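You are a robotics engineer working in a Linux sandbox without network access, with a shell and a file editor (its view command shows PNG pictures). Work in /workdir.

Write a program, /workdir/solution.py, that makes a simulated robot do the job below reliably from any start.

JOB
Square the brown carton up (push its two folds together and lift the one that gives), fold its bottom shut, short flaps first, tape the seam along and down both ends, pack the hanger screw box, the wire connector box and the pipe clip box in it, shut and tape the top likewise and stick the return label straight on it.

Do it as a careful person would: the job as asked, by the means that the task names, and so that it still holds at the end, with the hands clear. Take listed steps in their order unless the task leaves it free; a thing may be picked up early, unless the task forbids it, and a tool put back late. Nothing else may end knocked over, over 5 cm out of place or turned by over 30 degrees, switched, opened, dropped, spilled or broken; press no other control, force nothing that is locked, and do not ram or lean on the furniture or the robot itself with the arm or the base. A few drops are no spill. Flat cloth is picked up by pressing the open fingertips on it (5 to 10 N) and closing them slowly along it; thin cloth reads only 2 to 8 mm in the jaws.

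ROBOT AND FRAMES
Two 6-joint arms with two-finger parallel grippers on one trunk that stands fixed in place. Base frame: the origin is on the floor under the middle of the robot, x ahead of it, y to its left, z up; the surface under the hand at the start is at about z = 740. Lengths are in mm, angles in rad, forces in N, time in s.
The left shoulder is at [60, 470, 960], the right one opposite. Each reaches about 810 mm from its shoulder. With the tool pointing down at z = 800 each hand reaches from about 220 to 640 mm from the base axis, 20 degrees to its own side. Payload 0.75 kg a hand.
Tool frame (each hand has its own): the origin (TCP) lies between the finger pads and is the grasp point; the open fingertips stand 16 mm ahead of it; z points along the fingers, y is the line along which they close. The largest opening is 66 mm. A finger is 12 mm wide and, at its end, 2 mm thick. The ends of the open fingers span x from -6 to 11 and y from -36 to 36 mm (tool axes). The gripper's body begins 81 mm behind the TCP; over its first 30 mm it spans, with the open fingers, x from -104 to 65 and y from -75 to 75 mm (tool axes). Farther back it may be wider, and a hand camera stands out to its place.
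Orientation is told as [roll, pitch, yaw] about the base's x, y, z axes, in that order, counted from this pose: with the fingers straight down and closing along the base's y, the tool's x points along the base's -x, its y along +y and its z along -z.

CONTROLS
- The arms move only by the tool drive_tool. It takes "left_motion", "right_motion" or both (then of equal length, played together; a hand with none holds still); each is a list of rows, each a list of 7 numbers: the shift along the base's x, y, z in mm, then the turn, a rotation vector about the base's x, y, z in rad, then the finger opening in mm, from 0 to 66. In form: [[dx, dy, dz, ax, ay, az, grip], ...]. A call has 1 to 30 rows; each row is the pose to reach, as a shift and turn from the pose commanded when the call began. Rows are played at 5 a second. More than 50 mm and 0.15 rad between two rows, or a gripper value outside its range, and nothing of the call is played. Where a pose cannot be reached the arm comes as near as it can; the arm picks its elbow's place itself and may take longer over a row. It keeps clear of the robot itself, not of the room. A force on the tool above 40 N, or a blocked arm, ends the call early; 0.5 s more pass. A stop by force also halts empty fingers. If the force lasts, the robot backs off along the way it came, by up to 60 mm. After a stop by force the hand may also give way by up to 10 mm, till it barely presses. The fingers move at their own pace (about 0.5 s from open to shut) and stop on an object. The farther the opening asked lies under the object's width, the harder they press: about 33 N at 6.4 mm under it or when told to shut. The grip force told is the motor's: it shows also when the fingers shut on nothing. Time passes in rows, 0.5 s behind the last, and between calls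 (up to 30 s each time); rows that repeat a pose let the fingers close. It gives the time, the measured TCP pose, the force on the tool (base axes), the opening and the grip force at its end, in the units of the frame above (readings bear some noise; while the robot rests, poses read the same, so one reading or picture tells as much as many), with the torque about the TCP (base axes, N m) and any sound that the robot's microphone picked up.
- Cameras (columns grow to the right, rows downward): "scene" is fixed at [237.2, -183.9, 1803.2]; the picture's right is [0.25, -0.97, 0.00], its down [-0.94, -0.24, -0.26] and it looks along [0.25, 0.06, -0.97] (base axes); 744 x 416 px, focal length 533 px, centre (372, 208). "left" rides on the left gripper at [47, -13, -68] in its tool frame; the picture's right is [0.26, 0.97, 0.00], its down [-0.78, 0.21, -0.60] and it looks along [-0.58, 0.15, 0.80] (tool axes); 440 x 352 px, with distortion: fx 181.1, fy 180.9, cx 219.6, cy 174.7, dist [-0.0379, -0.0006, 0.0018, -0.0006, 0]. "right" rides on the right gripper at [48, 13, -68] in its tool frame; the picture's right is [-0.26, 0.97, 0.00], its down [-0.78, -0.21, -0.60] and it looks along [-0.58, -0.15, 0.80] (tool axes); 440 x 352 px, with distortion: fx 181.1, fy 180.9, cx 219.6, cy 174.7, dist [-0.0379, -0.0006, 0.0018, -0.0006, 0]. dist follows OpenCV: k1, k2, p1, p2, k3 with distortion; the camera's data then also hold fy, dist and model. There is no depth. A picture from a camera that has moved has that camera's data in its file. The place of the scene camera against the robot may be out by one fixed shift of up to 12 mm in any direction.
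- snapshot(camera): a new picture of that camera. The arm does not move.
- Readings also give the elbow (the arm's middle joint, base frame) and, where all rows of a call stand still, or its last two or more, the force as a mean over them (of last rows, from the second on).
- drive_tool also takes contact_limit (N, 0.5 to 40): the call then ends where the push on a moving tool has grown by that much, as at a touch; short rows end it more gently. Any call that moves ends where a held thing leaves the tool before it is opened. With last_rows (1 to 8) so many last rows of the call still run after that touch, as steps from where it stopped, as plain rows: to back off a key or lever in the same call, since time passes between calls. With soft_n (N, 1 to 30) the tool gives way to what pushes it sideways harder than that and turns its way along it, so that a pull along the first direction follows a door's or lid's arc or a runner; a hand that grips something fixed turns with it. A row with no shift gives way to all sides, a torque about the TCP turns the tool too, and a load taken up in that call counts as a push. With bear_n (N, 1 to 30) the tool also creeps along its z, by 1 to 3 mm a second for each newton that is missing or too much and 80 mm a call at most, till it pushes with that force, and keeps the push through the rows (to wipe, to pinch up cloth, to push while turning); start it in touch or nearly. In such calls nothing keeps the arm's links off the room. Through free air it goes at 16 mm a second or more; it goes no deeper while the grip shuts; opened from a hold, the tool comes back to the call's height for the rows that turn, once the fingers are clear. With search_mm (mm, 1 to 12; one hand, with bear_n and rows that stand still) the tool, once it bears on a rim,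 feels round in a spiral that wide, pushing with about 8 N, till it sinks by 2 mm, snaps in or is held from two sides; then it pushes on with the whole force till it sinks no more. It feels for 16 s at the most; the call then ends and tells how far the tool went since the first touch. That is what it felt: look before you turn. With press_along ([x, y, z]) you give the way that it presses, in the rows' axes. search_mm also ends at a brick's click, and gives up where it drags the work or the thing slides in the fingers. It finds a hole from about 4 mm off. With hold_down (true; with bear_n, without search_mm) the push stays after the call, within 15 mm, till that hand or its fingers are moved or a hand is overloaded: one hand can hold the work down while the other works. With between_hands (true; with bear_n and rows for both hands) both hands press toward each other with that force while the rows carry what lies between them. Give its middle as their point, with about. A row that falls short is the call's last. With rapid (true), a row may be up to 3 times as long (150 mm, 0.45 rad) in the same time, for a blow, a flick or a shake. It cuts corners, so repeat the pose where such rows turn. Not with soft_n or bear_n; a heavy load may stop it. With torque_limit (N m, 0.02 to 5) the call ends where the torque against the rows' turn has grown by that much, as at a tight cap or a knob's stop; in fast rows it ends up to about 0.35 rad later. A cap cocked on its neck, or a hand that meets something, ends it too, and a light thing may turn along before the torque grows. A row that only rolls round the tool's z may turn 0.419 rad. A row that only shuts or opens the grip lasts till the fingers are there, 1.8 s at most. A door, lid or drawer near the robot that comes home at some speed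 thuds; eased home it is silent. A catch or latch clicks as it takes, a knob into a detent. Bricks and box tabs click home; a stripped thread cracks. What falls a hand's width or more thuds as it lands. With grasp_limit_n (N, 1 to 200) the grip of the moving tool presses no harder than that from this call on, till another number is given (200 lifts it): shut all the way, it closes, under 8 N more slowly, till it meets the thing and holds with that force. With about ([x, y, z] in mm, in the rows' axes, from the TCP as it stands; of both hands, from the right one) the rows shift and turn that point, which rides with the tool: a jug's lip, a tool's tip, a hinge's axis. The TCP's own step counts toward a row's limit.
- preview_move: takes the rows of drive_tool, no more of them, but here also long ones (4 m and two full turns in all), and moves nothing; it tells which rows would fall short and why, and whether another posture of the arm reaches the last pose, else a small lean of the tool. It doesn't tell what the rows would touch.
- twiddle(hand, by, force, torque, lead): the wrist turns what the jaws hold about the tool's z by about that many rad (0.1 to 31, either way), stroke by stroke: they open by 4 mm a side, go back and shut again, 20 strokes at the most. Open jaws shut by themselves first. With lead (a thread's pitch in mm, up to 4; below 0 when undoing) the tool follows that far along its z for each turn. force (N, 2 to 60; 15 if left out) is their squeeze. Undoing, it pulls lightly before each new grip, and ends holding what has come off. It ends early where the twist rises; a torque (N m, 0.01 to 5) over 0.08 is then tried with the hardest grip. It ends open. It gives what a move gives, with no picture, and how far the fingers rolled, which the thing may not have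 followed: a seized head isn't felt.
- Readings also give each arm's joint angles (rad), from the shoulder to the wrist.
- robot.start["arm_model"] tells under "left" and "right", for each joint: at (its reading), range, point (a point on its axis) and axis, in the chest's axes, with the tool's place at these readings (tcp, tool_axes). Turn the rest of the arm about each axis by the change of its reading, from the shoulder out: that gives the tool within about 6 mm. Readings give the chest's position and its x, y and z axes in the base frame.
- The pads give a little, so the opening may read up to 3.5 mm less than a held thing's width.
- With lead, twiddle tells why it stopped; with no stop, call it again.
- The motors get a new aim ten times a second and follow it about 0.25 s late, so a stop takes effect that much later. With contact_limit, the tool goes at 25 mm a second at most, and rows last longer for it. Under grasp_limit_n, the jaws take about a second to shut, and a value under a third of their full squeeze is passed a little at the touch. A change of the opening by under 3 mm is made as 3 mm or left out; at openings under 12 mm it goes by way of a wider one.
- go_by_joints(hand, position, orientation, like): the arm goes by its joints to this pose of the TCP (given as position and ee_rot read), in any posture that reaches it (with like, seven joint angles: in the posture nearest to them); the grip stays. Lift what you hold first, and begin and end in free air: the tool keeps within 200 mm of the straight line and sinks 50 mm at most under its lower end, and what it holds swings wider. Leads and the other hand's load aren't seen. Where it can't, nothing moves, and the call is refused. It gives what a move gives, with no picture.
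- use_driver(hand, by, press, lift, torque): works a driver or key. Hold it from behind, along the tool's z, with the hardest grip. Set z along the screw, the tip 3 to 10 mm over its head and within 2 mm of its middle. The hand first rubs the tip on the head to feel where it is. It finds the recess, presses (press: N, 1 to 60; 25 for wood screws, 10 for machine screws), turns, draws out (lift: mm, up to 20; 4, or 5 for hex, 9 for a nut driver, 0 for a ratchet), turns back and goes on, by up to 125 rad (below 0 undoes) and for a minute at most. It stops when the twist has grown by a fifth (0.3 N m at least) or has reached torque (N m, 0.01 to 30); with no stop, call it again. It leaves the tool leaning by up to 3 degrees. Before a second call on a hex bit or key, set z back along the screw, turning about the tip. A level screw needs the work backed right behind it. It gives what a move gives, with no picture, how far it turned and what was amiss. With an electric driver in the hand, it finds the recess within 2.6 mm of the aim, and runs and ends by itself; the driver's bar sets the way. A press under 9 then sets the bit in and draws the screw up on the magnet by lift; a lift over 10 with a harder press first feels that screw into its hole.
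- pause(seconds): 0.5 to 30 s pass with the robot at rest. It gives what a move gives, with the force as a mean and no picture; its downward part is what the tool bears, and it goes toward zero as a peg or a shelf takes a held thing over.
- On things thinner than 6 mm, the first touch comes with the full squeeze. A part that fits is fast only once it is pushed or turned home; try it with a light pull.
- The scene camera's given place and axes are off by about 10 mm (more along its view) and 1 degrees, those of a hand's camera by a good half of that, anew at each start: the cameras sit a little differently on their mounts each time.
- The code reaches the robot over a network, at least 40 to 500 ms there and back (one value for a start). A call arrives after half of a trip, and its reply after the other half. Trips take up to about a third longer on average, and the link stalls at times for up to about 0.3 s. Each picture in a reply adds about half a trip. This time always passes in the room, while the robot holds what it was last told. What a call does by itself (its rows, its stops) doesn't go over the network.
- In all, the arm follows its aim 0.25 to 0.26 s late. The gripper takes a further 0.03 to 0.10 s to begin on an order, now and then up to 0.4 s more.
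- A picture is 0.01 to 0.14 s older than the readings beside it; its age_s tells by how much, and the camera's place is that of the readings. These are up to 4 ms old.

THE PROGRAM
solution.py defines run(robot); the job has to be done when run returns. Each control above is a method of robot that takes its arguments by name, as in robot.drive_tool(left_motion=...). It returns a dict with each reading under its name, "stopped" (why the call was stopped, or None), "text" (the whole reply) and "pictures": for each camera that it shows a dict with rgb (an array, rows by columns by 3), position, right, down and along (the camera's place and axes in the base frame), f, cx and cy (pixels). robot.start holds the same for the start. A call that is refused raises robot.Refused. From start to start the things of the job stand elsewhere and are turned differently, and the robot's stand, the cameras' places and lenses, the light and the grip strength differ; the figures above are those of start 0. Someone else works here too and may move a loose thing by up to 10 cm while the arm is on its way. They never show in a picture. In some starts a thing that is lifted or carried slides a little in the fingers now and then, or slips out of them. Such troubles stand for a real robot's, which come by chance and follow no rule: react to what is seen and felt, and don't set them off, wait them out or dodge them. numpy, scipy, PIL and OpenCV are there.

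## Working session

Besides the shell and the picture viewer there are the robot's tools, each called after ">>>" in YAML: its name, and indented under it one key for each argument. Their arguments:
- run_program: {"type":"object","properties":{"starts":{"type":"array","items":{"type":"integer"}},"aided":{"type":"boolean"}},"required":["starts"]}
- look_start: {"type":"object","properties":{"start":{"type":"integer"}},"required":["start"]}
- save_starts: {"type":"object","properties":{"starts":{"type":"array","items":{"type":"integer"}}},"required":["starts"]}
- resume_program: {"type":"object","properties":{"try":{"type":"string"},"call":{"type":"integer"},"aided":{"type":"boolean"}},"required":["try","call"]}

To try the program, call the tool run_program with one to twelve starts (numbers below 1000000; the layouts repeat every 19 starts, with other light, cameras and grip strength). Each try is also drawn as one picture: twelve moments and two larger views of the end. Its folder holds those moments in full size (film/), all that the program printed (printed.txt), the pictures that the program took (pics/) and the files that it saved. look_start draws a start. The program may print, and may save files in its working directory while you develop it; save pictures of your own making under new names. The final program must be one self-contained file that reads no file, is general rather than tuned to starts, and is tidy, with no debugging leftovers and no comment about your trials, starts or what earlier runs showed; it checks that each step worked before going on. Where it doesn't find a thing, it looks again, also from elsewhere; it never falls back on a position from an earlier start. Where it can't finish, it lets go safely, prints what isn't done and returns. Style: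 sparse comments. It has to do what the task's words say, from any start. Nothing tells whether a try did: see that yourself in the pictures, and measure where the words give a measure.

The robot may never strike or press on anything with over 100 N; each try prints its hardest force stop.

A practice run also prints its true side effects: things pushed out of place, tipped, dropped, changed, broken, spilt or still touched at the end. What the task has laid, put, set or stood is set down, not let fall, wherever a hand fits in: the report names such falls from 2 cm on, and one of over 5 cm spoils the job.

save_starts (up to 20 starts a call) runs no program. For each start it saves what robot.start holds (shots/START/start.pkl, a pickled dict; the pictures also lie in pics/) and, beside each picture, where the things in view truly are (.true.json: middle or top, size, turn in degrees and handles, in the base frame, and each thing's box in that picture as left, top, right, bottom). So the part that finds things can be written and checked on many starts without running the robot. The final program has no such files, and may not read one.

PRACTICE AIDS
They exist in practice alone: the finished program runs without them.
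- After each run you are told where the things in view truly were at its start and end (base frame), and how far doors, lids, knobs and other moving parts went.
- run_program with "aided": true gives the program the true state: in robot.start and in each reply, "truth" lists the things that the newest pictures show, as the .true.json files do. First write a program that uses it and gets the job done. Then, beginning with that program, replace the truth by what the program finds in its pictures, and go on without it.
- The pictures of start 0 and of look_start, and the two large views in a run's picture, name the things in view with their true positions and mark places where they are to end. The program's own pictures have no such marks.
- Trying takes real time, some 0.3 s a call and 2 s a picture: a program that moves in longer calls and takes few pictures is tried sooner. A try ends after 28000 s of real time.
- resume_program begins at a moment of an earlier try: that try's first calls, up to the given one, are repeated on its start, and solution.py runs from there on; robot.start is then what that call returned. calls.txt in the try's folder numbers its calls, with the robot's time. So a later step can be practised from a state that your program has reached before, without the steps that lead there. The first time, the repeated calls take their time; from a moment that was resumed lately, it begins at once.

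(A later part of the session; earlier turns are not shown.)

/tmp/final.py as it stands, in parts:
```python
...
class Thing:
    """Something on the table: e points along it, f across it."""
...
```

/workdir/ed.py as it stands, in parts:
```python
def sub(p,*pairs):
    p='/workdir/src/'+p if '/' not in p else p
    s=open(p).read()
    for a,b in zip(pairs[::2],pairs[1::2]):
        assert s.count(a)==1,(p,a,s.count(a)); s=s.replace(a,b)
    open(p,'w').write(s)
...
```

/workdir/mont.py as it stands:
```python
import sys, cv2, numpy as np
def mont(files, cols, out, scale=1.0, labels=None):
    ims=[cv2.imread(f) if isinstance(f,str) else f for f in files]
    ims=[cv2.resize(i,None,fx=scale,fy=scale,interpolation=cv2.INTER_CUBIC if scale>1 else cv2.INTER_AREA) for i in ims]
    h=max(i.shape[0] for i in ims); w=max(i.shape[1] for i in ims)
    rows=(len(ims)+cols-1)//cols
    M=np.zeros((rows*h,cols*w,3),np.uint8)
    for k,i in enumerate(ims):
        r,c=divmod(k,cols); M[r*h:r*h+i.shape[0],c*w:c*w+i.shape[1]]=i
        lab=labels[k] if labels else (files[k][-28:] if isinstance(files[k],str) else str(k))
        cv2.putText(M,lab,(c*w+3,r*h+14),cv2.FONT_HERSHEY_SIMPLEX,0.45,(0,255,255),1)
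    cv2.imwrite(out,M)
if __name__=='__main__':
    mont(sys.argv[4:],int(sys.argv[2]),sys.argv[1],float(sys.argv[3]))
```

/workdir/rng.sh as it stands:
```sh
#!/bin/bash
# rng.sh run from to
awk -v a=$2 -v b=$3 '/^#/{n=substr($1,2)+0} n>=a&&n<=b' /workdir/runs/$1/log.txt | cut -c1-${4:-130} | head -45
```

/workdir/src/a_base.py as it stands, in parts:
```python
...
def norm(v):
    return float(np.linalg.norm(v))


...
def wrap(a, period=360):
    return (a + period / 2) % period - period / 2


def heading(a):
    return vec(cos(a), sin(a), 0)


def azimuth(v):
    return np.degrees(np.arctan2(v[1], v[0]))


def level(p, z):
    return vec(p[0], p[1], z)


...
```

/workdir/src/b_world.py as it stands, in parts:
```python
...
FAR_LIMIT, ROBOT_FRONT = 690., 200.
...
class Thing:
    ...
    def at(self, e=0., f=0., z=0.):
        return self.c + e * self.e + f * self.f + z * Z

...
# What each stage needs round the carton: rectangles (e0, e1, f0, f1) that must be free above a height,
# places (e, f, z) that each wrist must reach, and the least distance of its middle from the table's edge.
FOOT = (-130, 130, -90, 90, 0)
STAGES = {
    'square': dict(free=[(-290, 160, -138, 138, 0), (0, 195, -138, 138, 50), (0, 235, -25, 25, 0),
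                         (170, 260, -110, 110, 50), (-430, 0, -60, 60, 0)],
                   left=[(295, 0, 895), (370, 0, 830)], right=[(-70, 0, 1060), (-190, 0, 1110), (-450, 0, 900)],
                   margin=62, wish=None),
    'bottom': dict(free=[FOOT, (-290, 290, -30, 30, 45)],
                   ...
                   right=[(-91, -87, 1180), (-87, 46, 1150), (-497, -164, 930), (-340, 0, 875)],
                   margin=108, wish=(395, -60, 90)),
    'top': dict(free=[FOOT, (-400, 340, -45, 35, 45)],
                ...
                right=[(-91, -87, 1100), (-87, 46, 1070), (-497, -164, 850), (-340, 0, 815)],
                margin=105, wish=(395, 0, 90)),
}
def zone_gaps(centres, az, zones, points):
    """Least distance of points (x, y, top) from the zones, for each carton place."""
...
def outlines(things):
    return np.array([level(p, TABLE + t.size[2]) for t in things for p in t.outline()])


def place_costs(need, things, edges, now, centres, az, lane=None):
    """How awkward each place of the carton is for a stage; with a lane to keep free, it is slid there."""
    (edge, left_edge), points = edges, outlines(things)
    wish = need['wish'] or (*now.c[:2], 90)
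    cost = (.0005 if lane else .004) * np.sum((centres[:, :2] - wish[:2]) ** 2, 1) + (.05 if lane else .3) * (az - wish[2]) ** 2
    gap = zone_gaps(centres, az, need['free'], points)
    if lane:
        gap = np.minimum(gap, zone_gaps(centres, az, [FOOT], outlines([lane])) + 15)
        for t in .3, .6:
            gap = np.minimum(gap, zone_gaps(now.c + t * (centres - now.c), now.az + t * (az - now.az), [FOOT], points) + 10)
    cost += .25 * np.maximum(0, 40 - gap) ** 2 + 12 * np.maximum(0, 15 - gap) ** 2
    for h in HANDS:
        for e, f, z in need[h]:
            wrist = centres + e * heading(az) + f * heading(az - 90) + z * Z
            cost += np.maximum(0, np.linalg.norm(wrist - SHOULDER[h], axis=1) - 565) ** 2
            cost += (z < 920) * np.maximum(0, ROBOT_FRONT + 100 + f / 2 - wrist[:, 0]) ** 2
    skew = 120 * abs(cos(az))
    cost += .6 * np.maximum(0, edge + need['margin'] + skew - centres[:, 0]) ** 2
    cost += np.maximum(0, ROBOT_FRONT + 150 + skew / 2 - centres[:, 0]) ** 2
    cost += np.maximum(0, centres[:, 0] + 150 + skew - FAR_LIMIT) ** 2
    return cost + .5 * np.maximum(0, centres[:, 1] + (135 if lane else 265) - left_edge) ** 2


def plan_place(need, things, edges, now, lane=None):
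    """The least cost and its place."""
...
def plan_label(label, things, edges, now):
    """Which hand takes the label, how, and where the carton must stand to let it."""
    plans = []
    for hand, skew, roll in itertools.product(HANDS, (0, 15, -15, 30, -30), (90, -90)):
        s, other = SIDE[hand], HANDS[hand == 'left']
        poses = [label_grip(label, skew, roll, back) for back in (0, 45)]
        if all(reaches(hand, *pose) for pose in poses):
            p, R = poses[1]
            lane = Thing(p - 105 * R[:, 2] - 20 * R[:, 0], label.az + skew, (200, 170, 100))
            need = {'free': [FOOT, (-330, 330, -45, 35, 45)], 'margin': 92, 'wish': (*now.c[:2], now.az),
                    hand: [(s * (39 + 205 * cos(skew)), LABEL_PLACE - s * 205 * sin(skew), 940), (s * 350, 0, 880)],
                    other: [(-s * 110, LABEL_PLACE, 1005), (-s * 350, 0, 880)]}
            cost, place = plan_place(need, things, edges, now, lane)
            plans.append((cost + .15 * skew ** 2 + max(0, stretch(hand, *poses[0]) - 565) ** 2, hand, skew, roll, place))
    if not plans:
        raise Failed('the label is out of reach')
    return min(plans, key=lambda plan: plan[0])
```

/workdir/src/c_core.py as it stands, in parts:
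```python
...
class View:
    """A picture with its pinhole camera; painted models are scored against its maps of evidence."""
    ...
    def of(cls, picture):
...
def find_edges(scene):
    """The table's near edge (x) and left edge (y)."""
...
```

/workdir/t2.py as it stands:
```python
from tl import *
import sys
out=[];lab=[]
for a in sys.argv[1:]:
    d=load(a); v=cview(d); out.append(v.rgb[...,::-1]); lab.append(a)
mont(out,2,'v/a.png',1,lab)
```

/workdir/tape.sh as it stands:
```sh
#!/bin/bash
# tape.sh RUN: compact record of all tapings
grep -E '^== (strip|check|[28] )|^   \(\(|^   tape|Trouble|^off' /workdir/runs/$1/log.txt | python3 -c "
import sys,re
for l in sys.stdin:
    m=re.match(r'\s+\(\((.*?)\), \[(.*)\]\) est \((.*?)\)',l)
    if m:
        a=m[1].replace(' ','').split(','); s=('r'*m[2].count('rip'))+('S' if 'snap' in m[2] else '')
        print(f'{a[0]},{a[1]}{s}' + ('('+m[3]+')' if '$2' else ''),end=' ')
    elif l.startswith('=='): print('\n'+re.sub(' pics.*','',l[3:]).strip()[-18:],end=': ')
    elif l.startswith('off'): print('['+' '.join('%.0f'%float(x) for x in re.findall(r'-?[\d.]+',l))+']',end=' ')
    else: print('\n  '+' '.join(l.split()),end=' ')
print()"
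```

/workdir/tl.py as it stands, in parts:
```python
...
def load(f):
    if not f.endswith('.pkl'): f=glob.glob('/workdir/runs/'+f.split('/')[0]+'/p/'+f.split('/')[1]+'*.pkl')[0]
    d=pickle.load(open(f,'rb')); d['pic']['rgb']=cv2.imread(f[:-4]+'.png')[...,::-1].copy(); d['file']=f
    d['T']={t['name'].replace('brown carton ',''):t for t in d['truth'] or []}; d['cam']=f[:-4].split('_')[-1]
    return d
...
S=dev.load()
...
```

```bash
cd /workdir && cat tsq.py; sed -n '/^def fit_standing/,/^def /p;/^def standing_faces/,/^def /p;/^def fit_lying/,/^def /p;/^def fit_model/,/^def /p' src/c_core.py; grep -n '^def \|^class ' src/c_core.py | cut -c1-90 | tr '\n' ';'
```

```text
from tl import *
S.log=lambda *a:0
for s in range(19):
    st=pickle.load(open(f'shots/{s}/start.pkl','rb')); v=S.View.of(st['pictures']['scene'])
    tj=json.load(open(glob.glob(f'shots/{s}/**/*scene*.true.json',recursive=True)[0])); tj=tj if isinstance(tj,list) else tj.get('things',tj); T={t['name']:t for t in tj}
    t=T['brown carton inside']; az=t['yaw']+180; k=S.Thing(S.level(S.vec(*t['top'])+45*S.heading(t['yaw']+90),744),az)
    l=T['return label']; lab=S.Thing(l['centre'],l['yaw']+90); feeder=S.Thing(S.level(lab.at(14),740),lab.az,S.FEEDER)
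    edges=S.find_edges(v); things=[feeder]
    c,p=S.plan_place(S.STAGES['square'],things,edges,k)
    centres=np.array([(x,y,0.) for x in np.arange(330,560,5) for y in np.arange(-380,120,10)])
    txt=''
    for d in 0,-5,5:
        cc=S.place_costs(S.STAGES['square'],things,edges,k,centres,az+d); txt+=f' | {d:+d}: {cc.min():.0f} {centres[cc.argmin()][:2].astype(int)}'
    print(s,np.array(edges,int),k.c[:2].astype(int),round(az),'free',round(c),p.c[:2].astype(int),p.az,txt)
def standing_faces(view, height, x, y, az, shear, *angles, gap=False):
    """Walls, the gap between folded short flaps, then flaps (left, right, front, back); shear turns the short walls."""
    k = Thing((x, y, height), az)
    e, f = (LENGTH / 2 + 2) * k.e, (WIDTH / 2 + 2) * heading(az - 90 + shear)
    walls, flaps = [], []
    for (middle, half, hinge), angle in zip(((e, f, 47), (-e, f, 47), (-f, e, 51), (f, e, 51)), angles):
        out = vec(half[1], -half[0], 0) / math.sqrt(half @ half)
        out *= 1 if out @ middle > 0 else -1
        origin = k.c + middle - half + hinge * Z
        walls.append(panel(view, origin, 2 * half, (TABLE - origin[2]) * Z))
        flaps.append(panel(view, origin + .02 * half, 1.96 * half, (FLAP + 1) * (cos(angle) * Z - sin(angle) * out)))
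    floor = [(panel(view, level(k.c - e - f, TABLE + 8), 2 * e, 2 * f)[0], CARDBOARD, False)] * int(height == ON_BOTTOM)
    hole = [(panel(view, k.c + 47 * Z - e / 3 - f, e / 1.5, 2 * f)[0], HOLE, False)] * gap
    order = np.argsort([min(angle, 90) + 8 * (i < 2) for i, angle in enumerate(angles)])[::-1]
    return floor + walls + hole + [flaps[i] for i in order]


def bare_wood(tones):
def fit_lying(scene, empty, guess, wide):
    view = carton_view(scene, empty, vec(guess[0], guess[1] - 60, TABLE + 60), 720)

    def score(x):
        return view.score(lying_faces(view, *x)) - 5 * surprise(x[3], guess[3], 8)

    seeds = [(guess, (6, 6, 2, 3))]
    if wide:
        for turns, angles in (range(-75, 76, 15), [1]), ((-15, 0, 15), (25, 50, 70, 90)):
            places = [guess * (1, 1, 1, 0) + step for step in itertools.product(range(-100, 101, 50), range(-120, 121, 40), turns, angles)]
            seeds += [(seed, (20, 20, 6, 8)) for seed in sorted(places, key=score)[-2:]]
    best, x = max((maximise(score, *seed, 12, 28) for seed in seeds), key=lambda fit: fit[0])
    return maximise(score, np.r_[x[:3], max(x[3], 0)], (2, 2, .7, 2), 6, 20)


def fit_standing(scene, empty, height, guess, free):
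def fit_standing(scene, empty, height, guess, free):
    """Place, turn, shear and flap angles; only the free flaps may be far from their guess."""
    view = carton_view(scene, empty, vec(guess[0], guess[1], height), 560)
    gap = bool({'front', 'back'} & set(free) and min(guess[4:6]) > 60)
    free = [4 + FLAPS.index(flap) for flap in free]
    # A long flap that is half open looks much like a shut one, so it has to show clearly.
    likely, doubt = (90, 2) if gap else (guess[free], 1)
    stiff = np.array([0, 0, 0, 40 if height == ON_BOTTOM else 6] + [1.5 * (i not in free) for i in range(4, 8)])

    def score(x):
        return (view.score(standing_faces(view, height, *x, gap=gap)) - stiff @ (x - guess) ** 2 - doubt * surprise(x[free], likely, 15)
                - surprise(x[:3], guess[:3], (25, 25, 8)))

    def flaps(x):
        for i in free[::-1]:
            x = max((np.r_[x[:i], angle, x[i + 1:]] for angle in range(-42, 115, 6)), key=score)
        return x

    places = [guess + np.r_[shift, np.zeros(5)] for shift in itertools.product(*[range(-100, 101, 25)] * 2, (-20, -10, 0, 10, 20))]
    fits = []
    for seed in [guess, flaps(guess)] + sorted(places, key=score)[-2:]:
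        x = maximise(score, seed, (12, 12, 4, 1, 2, 2, 2, 2), 7, 24)[1]
        fits.append(maximise(score, flaps(x), (3, 3, 1.5, 1, 4, 4, 4, 4), 7, 24))
    return maximise(score, flaps(max(fits, key=lambda fit: fit[0])[1]), (2, 2, 1, 1, 3, 3, 3, 3), 8, 28)


def search(view, faces, centre, span, angles, fits, flat=False):
9:def blur(image, sigma):;13:def ramp(x, low, high):;18:def disc(radius):;22:def steps(tones):;32:def edge_maps(contrast, faint):;36:def maximise(score, start, spread, rounds=14, count=40):;53:class View:;153:def panel(view, origin, u, v):;160:def lying_faces(view, x, y, az, angle):;177:def standing_faces(view, height, x, y, az, shear, *angles, gap=False):;194:def bare_wood(tones):;199:def carton_view(view, empty, point, span=520):;222:def paint_view(view):;236:def oblong(k, e0, e1, half, *heights):;240:def box_faces(name, floor, x, y, az):;247:def label_faces(k):;251:def feeder_faces(x, y, az):;256:def drum(along, across, radius, *sides):;266:def gun_faces(view, origin, axes):;273:def lying_gun(x, y, az):;279:def ground(z=TABLE, grain=2.):;284:def wood_grain(view, points):;293:def match_grain(scene, view, points, reach, half=12):;310:def finger_corners(views, pose):;325:def calibrate(scene, shots, points):;365:def find_flat(scene, empty):;376:def surprise(x, expected, spread):;381:def fit_lying(scene, empty, guess, wide):;396:def fit_standing(scene, empty, height, guess, free):;422:def search(view, faces, centre, span, angles, fits, flat=False):;443:def find_box(view, name, centre, span, fits):;449:def find_label(view, fits):;454:def find_stuck_label(view, k):;462:def fit_held_label(view, tip, az):;477:def find_gun(view):;483:def taped(views, k, side):;500:def find_edges(scene):;510:def hanging_gun(hand, pose, lean, along, across, aside):;518:def fit_hanging(views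, hand, pose, guess):;
```

```bash
cd /workdir && ./rng.sh 109_start7 215 262 150;  python3 t2.py 109_start14/0118 109_start14/0158 109_start14/0169 109_start14/0174; ls runs/109_start7/p/*scene.png | sed 's/.*\///' | head -22| tr '\n' ' '
```

```text
#215 R(385,-461,910) lag(3,-1,-0) F(8,-9,10) g66 bear7
#216 R(373,-413,924) lag(2,-9,-1) F(8,-4,7) g66 bear7
#217 R(363,-376,925) lag(-0,-5,2) F(8,-6,11) g66 bear7
#218 R(362,-375,925) lag(1,-6,0) F(3,-7,18) g66 bear14
#219 L(270,-72,810) lag(8,4,13) F(3,-8,-9) g0
#220 L(276,-138,970) lag(7,-8,13) F(-7,18,-4) g66
#221 L(275,-139,972) lag(5,3,10) F(-4,12,-3) g66
#222 L(280,-146,948) lag(8,3,7) F(-4,13,-1) g66
#223 L(284,-146,947) lag(7,4,6) F(1,-3,4) g66
#224 L(286,-148,928) lag(5,6,25) F(3,-10,15) g65 bear14
#225 L(287,-149,928) lag(5,7,-0) F(1,-4,17) g65 bear14
#226 R(376,-435,968) lag(4,1,16) F(-0,1,-4) g66
#227 L(277,-106,888) lag(-2,-6,36) F(4,-11,2) g66 bear18
#228 L(265,-74,849) lag(-0,-6,26) F(6,-14,-1) g66 bear14
#229 L(254,-48,816) lag(4,-7,17) F(4,-12,-4) g66 bear10
#230 L(249,-29,790) lag(4,-8,10) F(4,-10,-4) g66 bear9
#231 L(251,-32,776) lag(2,-5,14) F(-0,-2,4) g66 bear12 {'left hand out of reach, approached as far as the arm can': "row 6 (row 6: the arm would meet 
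#232 L(251,-32,776) lag(0,-0,0) F(1,-1,4) g66 bear12 {'left hand out of reach, approached as far as the arm can': "row 1 (row 1: the arm would meet th
#234 L(256,-47,791) lag(1,-4,14) F(-4,10,2) g66 bear3
#235 L(265,-69,804) lag(-1,-4,3) F(-4,12,3) g66 bear1
#236 L(273,-94,883) lag(0,1,22) F(0,-0,-6) g66 R(377,-435,1009) lag(-1,0,1) F(3,0,-4) g66
#237 L(292,465,1096) lag(6,16,-10) F(7,-1,4) g66 R(295,-469,1096) lag(-9,2,-10) F(7,0,3) g66
  lying (382,-305,744) 104 ang 69 [69.3] err (-4,-1,-1)
#241 L(339,-155,771) lag(-5,-11,16) F(1,-3,2) g0 R(423,-465,952) lag(7,-6,9) F(0,-1,4) g66
#242 L(345,-152,763) lag(6,-6,14) F(-5,8,6) g0 R(423,-465,939) lag(1,-1,3) F(2,-1,3) g66
#243 L(348,-156,767) lag(3,-7,14) F(-7,11,6) g0 R(423,-465,938) lag(0,-1,5) F(1,0,2) g66
  lying (383,-306,744) 104 ang 69 [69.3] err (-3,-2,-1)
#245 L(349,-158,748) lag(2,-4,33) F(-7,11,12) g0 bear6
#246 L(349,-159,748) lag(1,-4,-0) F(-7,12,12) g0 bear6
#247 R(422,-462,921) lag(2,-4,23) F(1,-3,11) g66 bear5
#248 R(422,-462,920) lag(-1,5,2) F(1,-4,8) g66 bear5
#249 R(420,-454,918) lag(-1,3,6) F(8,-3,4) g66 bear7
#250 R(418,-448,920) lag(-3,11,2) F(7,-6,10) g66 bear7
#251 R(415,-435,924) lag(-3,11,1) F(4,-7,15) g66 bear7
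#252 R(411,-421,928) lag(-2,9,-1) F(3,-6,14) g66 bear7
#253 R(408,-406,931) lag(-2,6,-2) F(2,-4,14) g66 bear7
#254 R(408,-405,931) lag(-2,6,0) F(1,-4,16) g66 bear14
#255 L(330,-92,808) lag(5,4,17) F(6,-11,-8) g0
#256 L(301,-126,970) lag(8,-5,10) F(-9,18,-4) g66
#257 L(303,-126,974) lag(4,2,7) F(-8,19,-4) g66
#258 L(310,-132,946) lag(3,-0,6) F(-6,12,-0) g66
#259 L(310,-133,944) lag(3,-0,7) F(-8,15,-1) g66
#260 L(311,-132,874) lag(2,-1,78) F(7,-19,0) g66 bear14
#261 L(313,-133,830) lag(1,-0,44) F(0,-3,4) g66 bear14
#262 L(313,-131,767) lag(1,-2,63) F(-2,6,4) g66 bear14
0002_scene.png 0021_scene.png 0022_scene.png 0023_scene.png 0089_scene.png 0090_scene.png 0091_scene.png 0159_scene.png 0161_scene.png 0169_scene.png 0171_scene.png 0179_scene.png 0181_scene.png 0189_scene.png 0191_scene.png 0199_scene.png 0203_scene.png 0240_scene.png 0244_scene.png 0279_scene.png 0283_scene.png 0320_scene.png 
```

View /workdir/v/a.png

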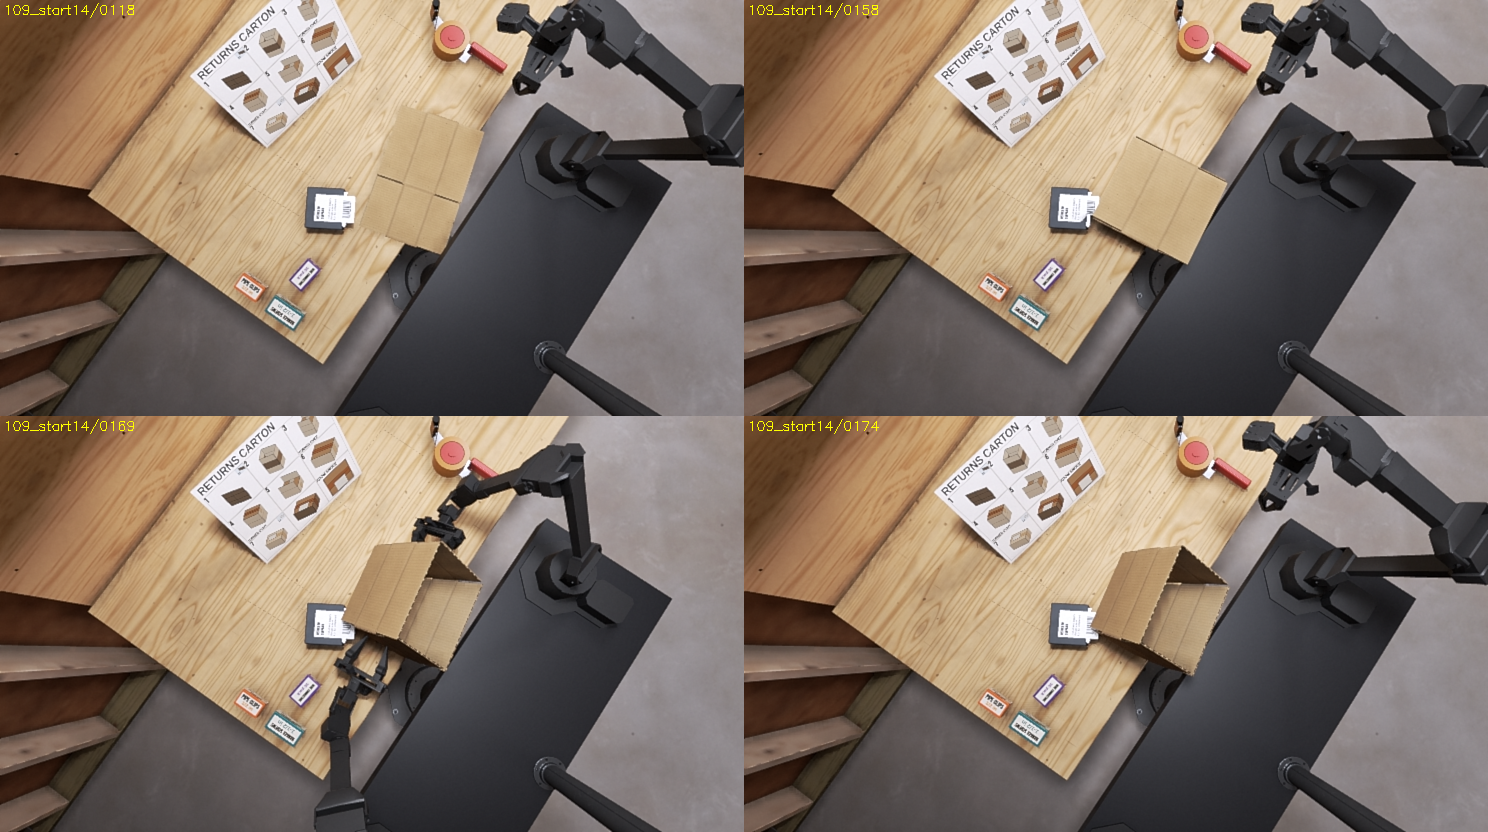

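```bash
cd /workdir && cat > tlay.py <<'E'
from tl import *
S.log=lambda *a:0
def layout(s):
    st=pickle.load(open(f'shots/{s}/start.pkl','rb')); v=S.View.of(st['pictures']['scene'])
    T={}
    for f in glob.glob(f'shots/{s}/**/*.true.json',recursive=True):
        tj=json.load(open(f)); tj=tj if isinstance(tj,list) else tj.get('things',tj); T.update({t['name']:t for t in tj})
    t=T['brown carton inside']; az=t['yaw']+180; k=S.Thing(S.level(S.vec(*t['top'])+45*S.heading(t['yaw']+90),744),S.wrap(az-90,180)+90)
    l=T['return label']; lab=S.Thing(l['centre'],S.wrap(l['yaw']+90,180)); feeder=S.Thing(S.level(lab.at(14),740),lab.az,S.FEEDER)
    g=T.get('red tape gun'); gun=None
    if g:
        c=S.vec(*g['centre']); h=S.vec(*g['handles'][0]); az=S.azimuth(c-h)-10.3; gun=S.Thing(S.level(h,740)+93*S.heading(az)-17*S.heading(az-90),az,S.GUN)
    return S.find_edges(v),k,lab,feeder,gun,T
if __name__=='__main__':
    L=[]
    for s in range(19):
        edges,k,lab,feeder,gun,T=layout(s); L.append((edges,(k.c,k.az),(lab.c,lab.az),gun and (gun.c,gun.az)))
        print(s,np.array(edges,int),'carton',k.c[:2].astype(int),round(k.az),'label',lab.c[:2].astype(int),round(lab.az),'gun',gun and (gun.c[:2].astype(int),round(gun.az)),[(n,t.get('centre') or t.get('top'),t.get('size')) for n,t in T.items() if 'leaf' in n or 'sheet' in n or 'feed' in n or 'instr' in n][:2])
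    print(T.keys())
    pickle.dump(L,open('v/layouts.pkl','wb'))
E
python3 tlay.py | cut -c1-330; sed -n '/^def feeder_faces/,/^def ground/p' src/c_core.py
```

```text
0 [302 152] carton [ 513 -283] 90 label [630 -71] -17 gun None [('label feeder', [655.0, -78.0, 777.0], [120.0, 118.0, 75.0])]
1 [366 440] carton [ 456 -156] 75 label [615  89] 14 gun None [('label feeder', [640.0, 95.0, 777.0], [120.0, 118.0, 75.0])]
2 [234 152] carton [ 446 -211] 85 label [582  50] -36 gun None [('label feeder', [603.0, 35.0, 777.0], [120.0, 118.0, 75.0])]
3 [392 330] carton [ 560 -323] 96 label [615 -61] -4 gun None [('label feeder', [641.0, -63.0, 777.0], [120.0, 118.0, 75.0])]
4 [270 206] carton [ 452 -374] 87 label [587 -34] 9 gun None []
5 [318 498] carton [ 520 -165] 90 label [620  80] 0 gun None [('label feeder', [646.0, 80.0, 777.0], [120.0, 118.0, 75.0])]
6 [194 308] carton [ 380 -302] 98 label [ 526 -130] 28 gun (array([ 438, -675]), 13) [('label feeder', [548.0, -118.0, 777.0], [120.0, 118.0, 75.0])]
7 [224 250] carton [ 490 -387] 108 label [ 558 -148] -17 gun None [('label feeder', [583.0, -156.0, 777.0], [120.0, 118.0, 75.0])]
8 [418 372] carton [ 449 -309] 101 label [531  -9] -6 gun (array([ 526, -722]), 23) [('label feeder', [557.0, -11.0, 777.0], [120.0, 118.0, 75.0])]
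9 [290 152] carton [ 460 -228] 94 label [559  75] 2 gun None [('label feeder', [585.0, 76.0, 777.0], [120.0, 118.0, 75.0])]
10 [286 334] carton [ 555 -251] 85 label [576  27] -20 gun (array([ 512, -640]), 27) [('label feeder', [600.0, 18.0, 777.0], [120.0, 118.0, 75.0]), ('leaflet', [859.0, -377.0, 873.0], [420.0, 193.0, 265.0])]
11 [344 432] carton [ 451 -205] 97 label [652  81] -17 gun (array([ 540, -621]), -8) [('label feeder', [677.0, 73.0, 777.0], [120.0, 118.0, 75.0])]
12 [304 206] carton [ 536 -283] 77 label [570 -20] 0 gun (array([ 493, -696]), 10) [('label feeder', [596.0, -20.0, 777.0], [120.0, 118.0, 75.0])]
13 [398 390] carton [ 450 -238] 95 label [605  19] 24 gun None [('label feeder', [628.0, 29.0, 777.0], [120.0, 118.0, 75.0])]
14 [276 392] carton [ 449 -261] 76 label [509  -2] 31 gun None [('label feeder', [531.0, 11.0, 777.0], [120.0, 118.0, 75.0])]
15 [274 152] carton [ 418 -253] 114 label [641 -62] -22 gun (array([ 544, -638]), 27) [('label feeder', [665.0, -71.0, 777.0], [120.0, 118.0, 75.0])]
16 [216 216] carton [ 420 -265] 90 label [520 -20] 0 gun None [('label feeder', [546.0, -20.0, 777.0], [120.0, 118.0, 75.0]), ('leaflet', [809.0, -350.0, 873.0], [420.0, 193.0, 265.0])]
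17 [284 152] carton [ 511 -265] 99 label [570 -20] 0 gun None [('label feeder', [596.0, -20.0, 777.0], [120.0, 118.0, 75.0])]
18 [318 156] carton [ 520 -165] 90 label [620  80] 0 gun None [('label feeder', [646.0, 80.0, 777.0], [120.0, 118.0, 75.0])]
dict_keys(['brown carton', 'hanger screw box', 'brown carton inside', 'wire connector box', 'pipe clip box', 'return label', 'label feeder', 'brown carton left bottom flap', 'brown carton front bottom flap', 'brown carton left wall', 'brown carton back bottom flap'])
def feeder_faces(x, y, az):
    k = Thing((x, y, LABEL_HEIGHT), az)
    return [(oblong(k, -30, 82, FEEDER[1] / 2, 0, -FEEDER[2]), GREY, False)] + label_faces(k)


def drum(along, across, radius, *sides):
    return np.array([(along + radius * cos(a), across + radius * sin(a), side) for side in sides for a in range(0, 360, 24)])


# The gun's frame lies in the middle of its handle: along it, toward the roll's side, along the roll's axle.
HANDLE = np.array(list(itertools.product((-62, 62), (-11, 11), (-15, 15))), float)
ROLL, HUB, ROLLER = drum(123, 23, 53, -25, 25), drum(123, 23, 37, 0), drum(230, -31, 13, -28, 28)
ROLLER_AT = vec(230, -31, 0)


def gun_faces(view, origin, axes):
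    eye = (view.eye - origin) @ axes
    roll = [(ROLL, AMBER, True)] + [(HUB + 26 * np.sign(eye[2]) * Z, RED, True)] * int(abs(eye[2]) > 40)
    parts = sorted([[(HANDLE, RED, True)], roll, [(ROLLER, GREY, False)]], key=lambda part: -norm(part[0][0].mean(0) - eye))
    return [(origin + corners @ axes.T, code, outlined) for part in parts for corners, code, outlined in part]


def lying_gun(x, y, az):
    return vec(x, y, TABLE + 29), turn(Z, az)


# ---------------------------------------------------------------- calibration

def ground(z=TABLE, grain=2.):
```

```bash
cd /workdir && for s in $(seq 0 18); do f=$(ls -d runs/*_start$s 2>/dev/null| sort -V | tac | while read r; do grep -l '  edges' $r/log.txt 2>/dev/null; done | head -1); echo "$s $([ -n "$f" ] && grep -m1 '  edges' $f | cut -c1-100)"; done; sed -n '/^def find_edges/,/^def /p' src/c_core.py; cat shots/8/*scene*.true.json shots/8/*/*scene*.true.json 2>/dev/null | python3 -c "
import sys,json
d=json.load(sys.stdin); d=d if isinstance(d,list) else d.get('things',d)
for t in d:
    if t['name'] in('red tape gun','label feeder','return label','leaflet'): print(t)"
```

```text
0   edges (288,352) carton (520,-287,744) 90 label (637,-73,815) -17 gun (538,-698,740) 10 ['(389,136)
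1   edges (276,452) carton (454,-156,744) 76 label (611,91,815) 14 gun (551,-558,740) 1 ['(337,88)', '
2   edges (232,446) carton (444,-222,744) 85 label (584,37,815) -37 gun (511,-623,740) 21 ['(296,-27)'
3   edges (280,302) carton (561,-326,744) 96 label (616,-62,815) -5 gun (532,-780,740) 21 ['(372,110)'
4   edges (280,236) carton (456,-377,744) 88 label (586,-29,815) 10 gun (507,-781,740) 2 ['(347,66)', 
5   edges (328,450) carton (517,-168,744) 89 label (616,77,815) -0 gun (544,-597,740) 11 ['(395,160)',
6   edges (184,306) carton (380,-307,744) 97 label (528,-131,815) 26 gun (443,-677,740) 14 ['(246,-111
7   edges (226,252) carton (485,-388,744) 108 label (554,-150,815) -17 gun (520,-765,740) 17 ['(315,-3
8   edges (326,354) carton (447,-308,744) 102 label (526,-4,815) -7 gun (533,-716,740) 24 ['(374,171)'
9 
10 
11 
12 
13   edges (278,402) carton (447,-243,744) 95 label (603,17,815) 22 gun (528,-693,740) 4 ['(340,117)', 
14   edges (274,400) carton (441,-266,744) 75 label (503,-5,815) 31 gun (477,-650,740) -1 ['(348,94)', 
15 
16   edges (234,354) carton (426,-261,744) 91 label (523,-16,815) 1 gun (462,-689,740) 12 ['(279,-29)',
17   edges (286,356) carton (518,-264,744) 99 label (574,-15,815) 0 gun (510,-690,740) 12 ['(334,-16)',
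18 
def find_edges(scene):
    """The table's near edge (x) and left edge (y)."""
    points, (light, red, yellow) = ground(), scene.tones(1.)
    wood = scene.sample(np.float32((red + yellow > .16) & (light > np.percentile(light, 85) - .6)), points)
    x, y = points[0, :, 0], points[:, 0, 1]
    edge = x[np.argmax(wood[(y > -150) & (y < 200)].mean(0) > .4)]
    bare = (wood[:, (x > edge + 15) & (x < edge + 280)].mean(1) < .35) & (y > 150)
    return edge, y[np.argmax(bare)] if bare.any() else y[-1]


def hanging_gun(hand, pose, lean, along, across, aside):
{'name': 'return label', 'centre': [531.0, -9.0, 815.0], 'size': [76.0, 114.0, 0.0], 'yaw': -96.0, 'tilt': 0, 'foot_top_z': [814.0, 816.0], 'box': [280, 195, 320, 237]}
{'name': 'label feeder', 'centre': [557.0, -11.0, 777.0], 'size': [120.0, 118.0, 75.0], 'yaw': -96.0, 'tilt': 0, 'foot_top_z': [740.0, 815.0], 'box': [270, 186, 324, 228]}
{'name': 'red tape gun', 'centre': [527.0, -723.0, 769.0], 'size': [307.0, 125.0, 58.0], 'yaw': 23.0, 'tilt': 0, 'foot_top_z': [740.0, 798.0], 'handles': [[448.0, -775.0, 769.0]], 'box': [436, 67, 515, 120]}
```

```bash
cd /workdir && rm -rf src_bak_1530 && cp -r src src_bak_1530 && cat ed.py && cat > /tmp/e1.py <<'E'
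import sys; sys.path.insert(0,'/workdir')
from ed import *
sub('b_world.py',
"""    'square': dict(free=[(-290, 160, -138, 138, 0), (0, 195, -138, 138, 50), (0, 235, -25, 25, 0),
                         (170, 260, -110, 110, 50), (-430, 0, -60, 60, 0)],
                   left=[(295, 0, 895), (370, 0, 830)], right=[(-70, 0, 1060), (-190, 0, 1110), (-450, 0, 900)],
                   margin=62, wish=None),""",
"""    'square': dict(free=[(-290, 124, -138, 138, 0), (0, 190, -138, 138, 50), (0, 265, -20, 20, 0),
                         (170, 250, -105, 65, 50), (-322, 0, -45, 45, 0)],
                   left=[(288, 0, 895), (370, 0, 830)], right=[(-70, 0, 1060), (-190, 0, 1110), (-400, 0, 935)],
                   ends=(-300, 150), margin=42, wish=None),""",
"margin=108, wish","ends=(-120, 120), margin=108, wish",
"margin=105, wish","ends=(-120, 120), margin=105, wish",
"'margin': 92,","'ends': (-120, 120), 'margin': 92,",
"and the least distance of its middle from the table's edge.","the ends of its middle line and their least distance from the table's edge.",
"""    skew = 120 * abs(cos(az))
    cost += .6 * np.maximum(0, edge + need['margin'] + skew - centres[:, 0]) ** 2
    cost += np.maximum(0, ROBOT_FRONT + 150 + skew / 2 - centres[:, 0]) ** 2
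    cost += np.maximum(0, centres[:, 0] + 150 + skew - FAR_LIMIT) ** 2
""","""    near, far = sorted(end * cos(az) for end in need['ends'])
    short = np.maximum(0, edge + need['margin'] - near - centres[:, 0])
    cost += .6 * short ** 2 + 8 * np.maximum(0, short - 25) ** 2
    cost += np.maximum(0, ROBOT_FRONT + 150 - near / (2 if need['wish'] else 1) - centres[:, 0]) ** 2
    cost += np.maximum(0, centres[:, 0] + 150 + far - FAR_LIMIT) ** 2
""")
E
python3 /tmp/e1.py && cat > tsq.py <<'E'
from tl import *
import re
S.log=lambda *a:0
L=pickle.load(open('v/layouts.pkl','rb'))
KN={0:((288,352),(538,-698,10)),1:((276,452),(551,-558,1)),2:((232,446),(511,-623,21)),3:((280,302),(532,-780,21)),4:((280,236),(507,-781,2)),5:((328,450),(544,-597,11)),6:((184,306),(443,-677,14)),7:((226,252),(520,-765,17)),8:((326,354),(533,-716,24)),13:((278,402),(528,-693,4)),14:((274,400),(477,-650,-1)),16:((234,354),(462,-689,12)),17:((286,356),(510,-690,12)),
9:((290,430),(500,-620,10)),10:((286,334),(512,-640,27)),11:((342,432),(540,-621,-8)),12:((284,356),(493,-696,10)),15:((274,400),(544,-638,27)),18:((328,450),(544,-597,11))}
def scene(s):
    _,(c,az),(lc,laz),_=L[s]; edges,g=KN[s]; lab=S.Thing(lc,laz)
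    return edges,S.Thing(c,az),lab,S.Thing(S.level(lab.at(14),740),laz,S.FEEDER),S.Thing((g[0],g[1],740),g[2],S.GUN)
if __name__=='__main__':
  for s in range(19):
    edges,k,lab,feeder,gun=scene(s); txt=''
    for st in 'square','bottom','top':
        need=S.STAGES[st]; c,p=S.plan_place(need,[feeder,gun],edges,k)
        gaps=[S.zone_gaps(p.c[None],p.az,need['free'],S.outlines([t]))[0] for t in (feeder,gun)]
        reach=[max(S.norm(S.level(p.at(e,f),z)-S.SHOULDER[h]) for e,f,z in need[h]) for h in S.HANDS]
        txt+=f' | {c:5.0f} ({p.c[0]:.0f},{p.c[1]:.0f},{p.az}) g{gaps[0]:.0f},{gaps[1]:.0f} r{reach[0]:.0f},{reach[1]:.0f}'
    print(s,edges[0],k.c[:2].astype(int),round(k.az),txt)
E
python3 tsq.py
```

```text
def sub(p,*pairs):
    p='/workdir/src/'+p if '/' not in p else p
    s=open(p).read()
    for a,b in zip(pairs[::2],pairs[1::2]):
        assert s.count(a)==1,(p,a,s.count(a)); s=s.replace(a,b)
    open(p,'w').write(s)
def between(p,a,b,new):
    p='/workdir/src/'+p
    s=open(p).read(); assert s.count(a)==1,(a,s.count(a)); i=s.index(a); j=s.index(b,i+1); open(p,'w').write(s[:i]+new+s[j:])
0 288 [ 513 -283] 90  |    64 (395,-280,95) g38,48 r561,425 |     0 (400,-60,90) g67,260 r559,538 |     0 (395,10,90) g72,225 r558,558
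1 276 [ 456 -156] 75  |    26 (380,-130,90) g40,45 r452,430 |     0 (395,-60,90) g62,146 r555,534 |     0 (390,0,90) g64,96 r564,548
2 232 [ 446 -211] 85  |    23 (385,-220,90) g35,37 r521,385 |     3 (370,-60,90) g40,185 r537,517 |    10 (370,0,95) g43,150 r555,542
3 280 [ 560 -323] 96  |   131 (390,-290,95) g39,105 r567,426 |     0 (395,-60,90) g68,313 r555,534 |     0 (390,0,90) g73,263 r564,548
4 280 [ 452 -374] 87  |    57 (370,-300,95) g45,98 r565,414 |     0 (390,-60,90) g40,363 r551,531 |   175 (380,-20,90) g50,293 r576,527
5 328 [ 520 -165] 90  |    57 (440,-190,85) g31,35 r555,440 |    93 (425,-40,90) g46,190 r568,568 |   271 (415,10,90) g56,138 r570,572
6 184 [ 380 -302] 98  |  4141 (335,-300,100) g6,6 r540,412 |   169 (360,40,80) g21,294 r515,564 |   145 (350,50,95) g26,245 r503,567
7 226 [ 490 -387] 108  |   662 (330,-310,90) g17,87 r565,362 |     6 (355,-60,90) g40,307 r526,507 |    20 (355,-20,95) g36,261 r565,518
8 326 [ 449 -309] 101  |    49 (365,-290,90) g33,62 r566,377 | 12987 (380,-60,90) g-3,248 r544,524 | 10960 (380,70,90) g-0,262 r501,593
9 290 [ 460 -228] 94  |    26 (400,-210,90) g34,34 r523,402 |   125 (390,-80,90) g22,174 r563,519 |   129 (385,0,90) g23,150 r561,544
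10 286 [ 555 -251] 85  |   146 (375,-240,85) g37,35 r547,362 |    99 (385,-60,90) g26,179 r548,527 |    72 (385,0,90) g26,147 r561,544
11 342 [ 451 -205] 97  |    15 (430,-180,85) g36,37 r541,437 |   333 (430,-40,90) g59,206 r571,572 |   626 (425,10,90) g64,146 r576,579
12 284 [ 536 -283] 77  |   148 (375,-290,100) g33,36 r549,441 |    21 (390,-60,90) g32,256 r551,531 |    13 (385,0,90) g36,213 r561,544
13 278 [ 450 -238] 95  |    14 (400,-260,90) g38,52 r561,390 |     0 (395,-60,90) g43,269 r555,534 |     0 (390,0,90) g48,222 r564,548
14 274 [ 449 -261] 76  |   997 (340,-250,95) g12,11 r507,363 |  1172 (355,-150,90) g13,145 r584,455 |  8067 (340,0,90) g-2,185 r539,515
15 274 [ 418 -253] 114  |     7 (385,-230,90) g42,44 r529,380 |     0 (395,-60,90) g80,195 r555,534 |     0 (390,0,90) g85,164 r564,548
16 234 [ 420 -265] 90  |   105 (365,-290,90) g21,24 r566,377 |    81 (345,-60,90) g26,244 r519,500 |   189 (350,-20,95) g16,194 r563,515
17 286 [ 511 -265] 99  |   120 (375,-290,100) g33,33 r549,441 |    28 (390,-60,90) g32,245 r551,531 |    19 (390,0,90) g32,203 r564,548
18 328 [ 520 -165] 90  |    57 (440,-190,85) g31,35 r555,440 |    93 (425,-40,90) g46,190 r568,568 |   271 (415,10,90) g56,138 r570,572
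```

```bash
cd /workdir && grep -v '^  standing\|^  lying' runs/108_start13/log.txt | cut -c1-150 | head -70
```

```text
cwd /workdir/runs/108_start13 strip1 516
#517 R(393,-228,1045) lag(2,-7,2) F(-0,0,2) g22
   ((-12, 150, 18), []) est (-5,-1,132) true (2,-13,139) slope 20 carton (2,3) g22
   held share 0.31 [27.7 18.6 -6.8 -5.7]
#520 R(393,-221,1020) lag(1,2,7) F(1,-1,2) g22
   ((-12, 100, 18), []) est (-14,-1,103) true (-4,-10,114) slope 20 carton (2,3) g22
   held share 0.33 [27.8 19.2 -8.9 -6.4]
off [-7.4  1.  17.9] [121.9 -39.9 233.5]
#523 R(393,-220,982) lag(1,1,7) F(0,-0,3) g22
   ((-12, 60, 18), []) est (-14,-2,62) true (-6,-8,80) slope 19 carton (2,3) g22
#525 R(393,-220,972) lag(1,1,8) F(-0,0,1) g22
   ((-12, 50, 18), []) est (-14,-1,53) true (-5,-8,68) slope 20 carton (2,3) g22
#527 R(394,-220,966) lag(1,1,4) F(1,-0,4) g22
   ((-12, 40, 18), []) est (-18,-1,51) true (-8,-6,67) slope 19 carton (2,3) g22
#529 R(396,-220,959) lag(-1,1,0) F(2,1,4) g22 {'heard': 'rip'}
   ((-12, 30, 18), ['rip']) est (-19,3,48) true (-10,-5,67) slope 17 carton (2,3) g22
#531 R(396,-220,941) lag(-2,1,-2) F(-1,0,5) g22 {'heard': 'rip'}
   ((-12, 9, 18), ['rip']) est (-21,3,35) true (-17,-4,66) slope 13 carton (2,3) g22
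#533 R(395,-249,935) lag(-0,-2,5) F(8,4,-5) g23 {'heard': 'rip'}
   ((20, 9, 18), ['rip']) est (10,-2,25) true (10,-4,66) slope 11 carton (2,3) g23
#535 R(394,-281,935) lag(0,-2,5) F(8,4,-5) g23 {'heard': 'rip'}
   ((52, 9, 18), ['rip']) est (41,-1,26) true (41,-3,66) slope 11 carton (2,3) g23
#537 R(394,-319,929) lag(-0,0,2) F(0,0,4) g23 {'heard': 'rip'}
   ((84, 9, 16), ['rip']) est (76,0,27) true (77,-4,67) slope 9 carton (2,3) g23
#539 R(390,-352,919) lag(2,-0,3) F(-4,1,3) g23 {'heard': 'snap, rip'}
   ((114, 9, 14), ['snap, rip']) est (105,-1,27) true (107,-4,67) slope 7 carton (2,3) g23
#541 R(387,-397,895) lag(4,-1,5) F(-5,3,1) g23
   ((152, 9, 9), []) est (144,-2,16) true (160,4,13) slope 15 carton (2,3) g23
#543 R(390,-384,890) lag(2,1,5) F(-0,-1,1) g23
   ((135, 9, 8), []) est (130,-1,16) true (146,7,14) slope 13 carton (2,3) g23
#545 R(392,-379,891) lag(0,5,5) F(2,-4,-1) g23
   ((126, 9, 8), []) est (125,4,17) true (142,12,13) slope 14 carton (2,3) g23
#547 R(393,-376,890) lag(-3,11,6) F(1,-8,-4) g23 {'heard': 'rip'}
   ((117, 9, 8), ['rip']) est (122,11,14) true (142,15,6) slope 15 carton (2,3) g23
#549 R(389,-374,887) lag(-7,18,9) F(2,-12,-10) g23
   ((108, 9, 8), []) est (122,14,10) true (141,19,3) slope 15 carton (2,3) g23
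#551 R(382,-371,861) lag(-10,19,4) F(3,-13,1) g23
   ((105, -21, 8), []) est (121,11,-20) true (141,17,-27) slope 17 carton (2,3) g23
#553 R(384,-194,1052) lag(-7,26,29) F(-5,-12,-8) g24 {'heard': 'snap, rip, snap'}
   ((87, 9, 60), ['snap, rip, snap']) est (117,-9,4) true (146,-15,13) slope 72 carton (2,3) g24
#555 R(374,-290,1200) lag(1,1,11) F(-7,-3,-12) g23
   ((245, 140, 70), []) est (244,-24,145) true (267,-17,157) slope 77 carton (2,3) g23
== pass1 @call 556 pics 102 clock 1036 real 114 cpu 3
#557 L(401,177,935) lag(-2,-2,18) F(10,-5,-3) g66
== end @call 558 pics 103 clock 1038 real 118 cpu 3
```

```bash
cd /workdir && for s in 1 4 5 6 13 16 17; do echo "--- $s"; ./tape.sh 107_start$s | grep -v '^$' | grep 'strip' | cut -c1-330; done
```

```text
--- 1
strip1 @call 312: -12,150 -12,100 [-7 2 20 120 -47 226] -12,60 -12,50 -12,40 -12,30r -12,9 20,9r 52,9r 84,9r 114,9 152,3r 135,3 126,3 117,3r 108,3 105,-27 87,3 245,140S 
strip2 @call 352: -12,150 -12,100 [-10 -0 24 77 36 200] -12,60 -12,50 -12,40 -12,30 -12,20 -12,10 
--- 4
strip1 @call 265: -12,150 -12,100 [-10 -4 15 98 -32 239] -12,60 -12,50 -12,40r -12,19r 20,19r 52,19r 84,19r 114,19r 152,19r 135,19 126,19 117,19 108,19 105,-11 87,19S 245,140 
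strip2 @call 304: 
--- 5
strip1 @call 217: -12,150 -12,100 [-7 2 19 125 -46 234] -12,60 -12,50 -12,40 -12,30r -12,9 20,9r 52,9r 84,9r 114,9r 152,9 135,9 126,9 117,9r 108,9 99,9 96,-21 78,9S 245,140 
strip2 @call 258: -12,150 -12,100 [-4 5 33 88 34 179] -12,60 -12,50 -12,40r -12,19 20,19r 52,19r 84,19r 114,19r 152,19r 135,19 126,19r 117,19 114,-11r 96,19S 245,140 
strip1 @call 528: -12,150 -12,100 [-8 2 20 128 -31 222] -12,60 -12,50 -12,40r -12,19 20,19r 52,19r 84,19r 114,19r 152,19r 135,19 126,19 117,19 108,19 105,-11 87,19rS 245,140S 
strip2 @call 567: -12,150 -12,100 -12,100 [-4 17 26 90 33 179] -12,60 -12,50 -12,40r -12,19 20,19r 52,19r 84,19r 114,19r 152,19r 135,19 126,19r 117,19 114,-11rrS 96,19S 245,140 
strip1 @call 681: -12,150 -12,100 [-7 2 20 125 -32 224] -12,60 -12,50 -12,40r -12,19 20,19r 52,19r 84,19 114,13r 152,13 135,13 126,13 117,13rS 108,13 105,-17 87,13rS 245,140 
--- 6
strip1 @call 522: -12,150 -12,100 -12,100 -12,100 [-7 2 27 93 -35 232] -12,60 -12,50 -12,40 -12,30r -12,9r 20,9r 52,9r 84,9r 114,9r 152,9 135,9 126,9rS 117,9 108,9 99,9 96,-21 78,9 245,140S 
strip2 @call 566: -12,150 -12,100 [4 12 24 80 34 192] -12,60 -12,50 -12,40r -12,19 20,19r 52,19r 84,19r 114,19r 152,19r 135,19 126,19 117,19r 114,-11 96,19S 245,140 
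strip1 @call 660: -12,150 -12,100 [-3 3 13 91 -39 245] -12,60 -12,50 -12,40r -12,19 20,19r 52,19r 84,19r 114,19 152,13r 135,13 126,13 117,13 108,13 99,13 96,-17 78,13S 245,140 
strip2 @call 700: -12,150 -12,100 [-4 12 28 73 32 195] -12,60 -12,50 -12,40r -12,19 20,19r 52,19r 84,19r 114,19r 152,19r 135,19 126,19 117,19r 114,-11 96,19S 245,140 
strip1 @call 812: -12,150 -12,100 [-4 0 15 84 -37 240] -12,60 -12,50 -12,40r -12,19 20,19r 52,19r 84,19r 114,19r 152,19r 135,19 126,19 117,19r 108,19 99,19 96,-11 78,19S 245,140 
--- 13
strip1 @call 227: -12,150 -12,100 [-7 4 18 128 -42 232] -12,60 -12,50r -12,29 20,29r 52,29r 84,29r 114,29r 152,29 135,29 126,29r 117,29 108,29 105,-1r 87,29S 245,140 
strip2 @call 265: -12,150 -12,100 -12,100 [-5 10 28 101 30 173] -12,60 -12,50r -12,29r 20,29r 52,29r 84,29r 114,29r 152,29r 135,29 126,29r 117,29 114,-1 96,29S 245,140 
strip1 @call 516: -12,150 -12,100 [-6 2 18 120 -44 235] -12,60 -12,50 -12,40 -12,30 -12,20r -12,-1r 20,-1r 52,-1r 84,-1r 114,-1r 152,-1 135,-1 126,-1 117,-1 108,-1 105,-31 87,-1rS 245,140S 
strip2 @call 557: -12,150 -12,100 [-4 9 21 94 31 183] -12,60r -12,39r 20,39r 52,39r 84,39r 114,39 152,33r 135,33 126,33r 117,33 114,3rrS 96,33rS 245,140 
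strip1 @call 649: -12,150 -12,100 [-7 -0 19 129 -46 231] -12,60 -12,50 -12,40 -12,30 -12,20r -12,-1r 20,-1r 52,-1r 84,-1r 114,-1r 152,-1r 135,-1 126,-1 117,-1 108,-1 105,-31 87,-1rS 245,140S 
strip1 @call 723: -12,150 -12,100 [-7 1 17 135 -45 228] -12,60 -12,50 -12,40 -12,30 -12,20r -12,-1r 20,-1r 52,-1r 84,-1r 114,-1r 152,-1r 135,-1 126,-1 117,-1 108,-1 105,-31 87,-1rS 245,140S 
strip1 @call 815: -12,150 -12,100 [-7 1 19 116 -37 235] -12,60 -12,50 -12,40 -12,30r -12,9r 20,9r 52,9r 84,9r 114,9r 152,9 135,9 126,9 117,9r 108,9 105,-21 87,9rS 245,140 
--- 16
strip1 @call 235: -12,150 -12,100 -12,100 [-6 3 15 111 -37 234] -12,60 -12,50 -12,40r -12,19 20,19r 52,19r 84,19r 114,19r 152,19 135,19 126,19 117,19r 108,19 99,19 96,-11 78,19S 245,140 
strip2 @call 278: -12,150 -12,100 [-5 6 21 89 33 180] -12,60 -12,50 -12,40r -12,19 20,19r 52,19r 84,19r 114,19r 152,19r 135,19 126,19r 117,19 108,19 99,19 96,-11 78,19 245,140S 
strip1 @call 549: -12,150 -12,100 -12,100 [-8 -1 18 103 -32 234] -12,60 -12,50 -12,40r -12,19 20,19r 52,19r 84,19r 114,19r 152,19r 135,19 126,19 117,19r 108,19rS 105,-11r 87,19rS 245,140 
strip2 @call 591: -12,150 -12,100 [-7 7 22 97 33 176] -12,60 -12,50 -12,40r -12,19 20,19r 52,19r 84,19r 114,19r 152,19rr 135,19 126,19r 117,19 108,19 99,19 96,-11rS 78,19S 245,140 
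--- 17
strip1 @call 225: -12,150 -12,100 [-5 4 18 116 -29 227] -12,60 -12,50r -12,29r 20,29r 52,29r 84,29r 114,29r 152,29 135,29 126,29 117,29r 108,29 105,-1 87,29S 245,140 
strip2 @call 263: -12,150 -12,100 [-10 1 25 82 27 201] -12,60 -12,50r -12,29 20,29r 52,29r 84,29r 114,29r 152,29 135,29 126,29r 117,29r 108,29 99,29 96,-1 78,29S 245,140 
strip1 @call 514: -12,150 -12,100 [-7 2 20 126 -26 220] -12,60 -12,50 -12,40r -12,19r 20,19r 52,19r 84,19r 114,19r 152,19rr 135,19 126,19 117,19 108,19 105,-11 87,19rS 245,140 
strip2 @call 553: -12,150 -12,100 [-8 1 19 78 30 199] -12,60r -12,39 20,39r 52,39r 84,39 114,33r 152,33 135,33r 126,33 117,33 114,3rrS 96,33rrS 245,140 
strip1 @call 664: -12,150 -12,100 [-6 2 17 118 -23 224] -12,60 -12,50r -12,29r 20,29r 52,29r 84,29r 114,29r 152,29r 135,29 126,29 117,29 108,29rS 99,29 96,-1r 78,29S 245,140 
```

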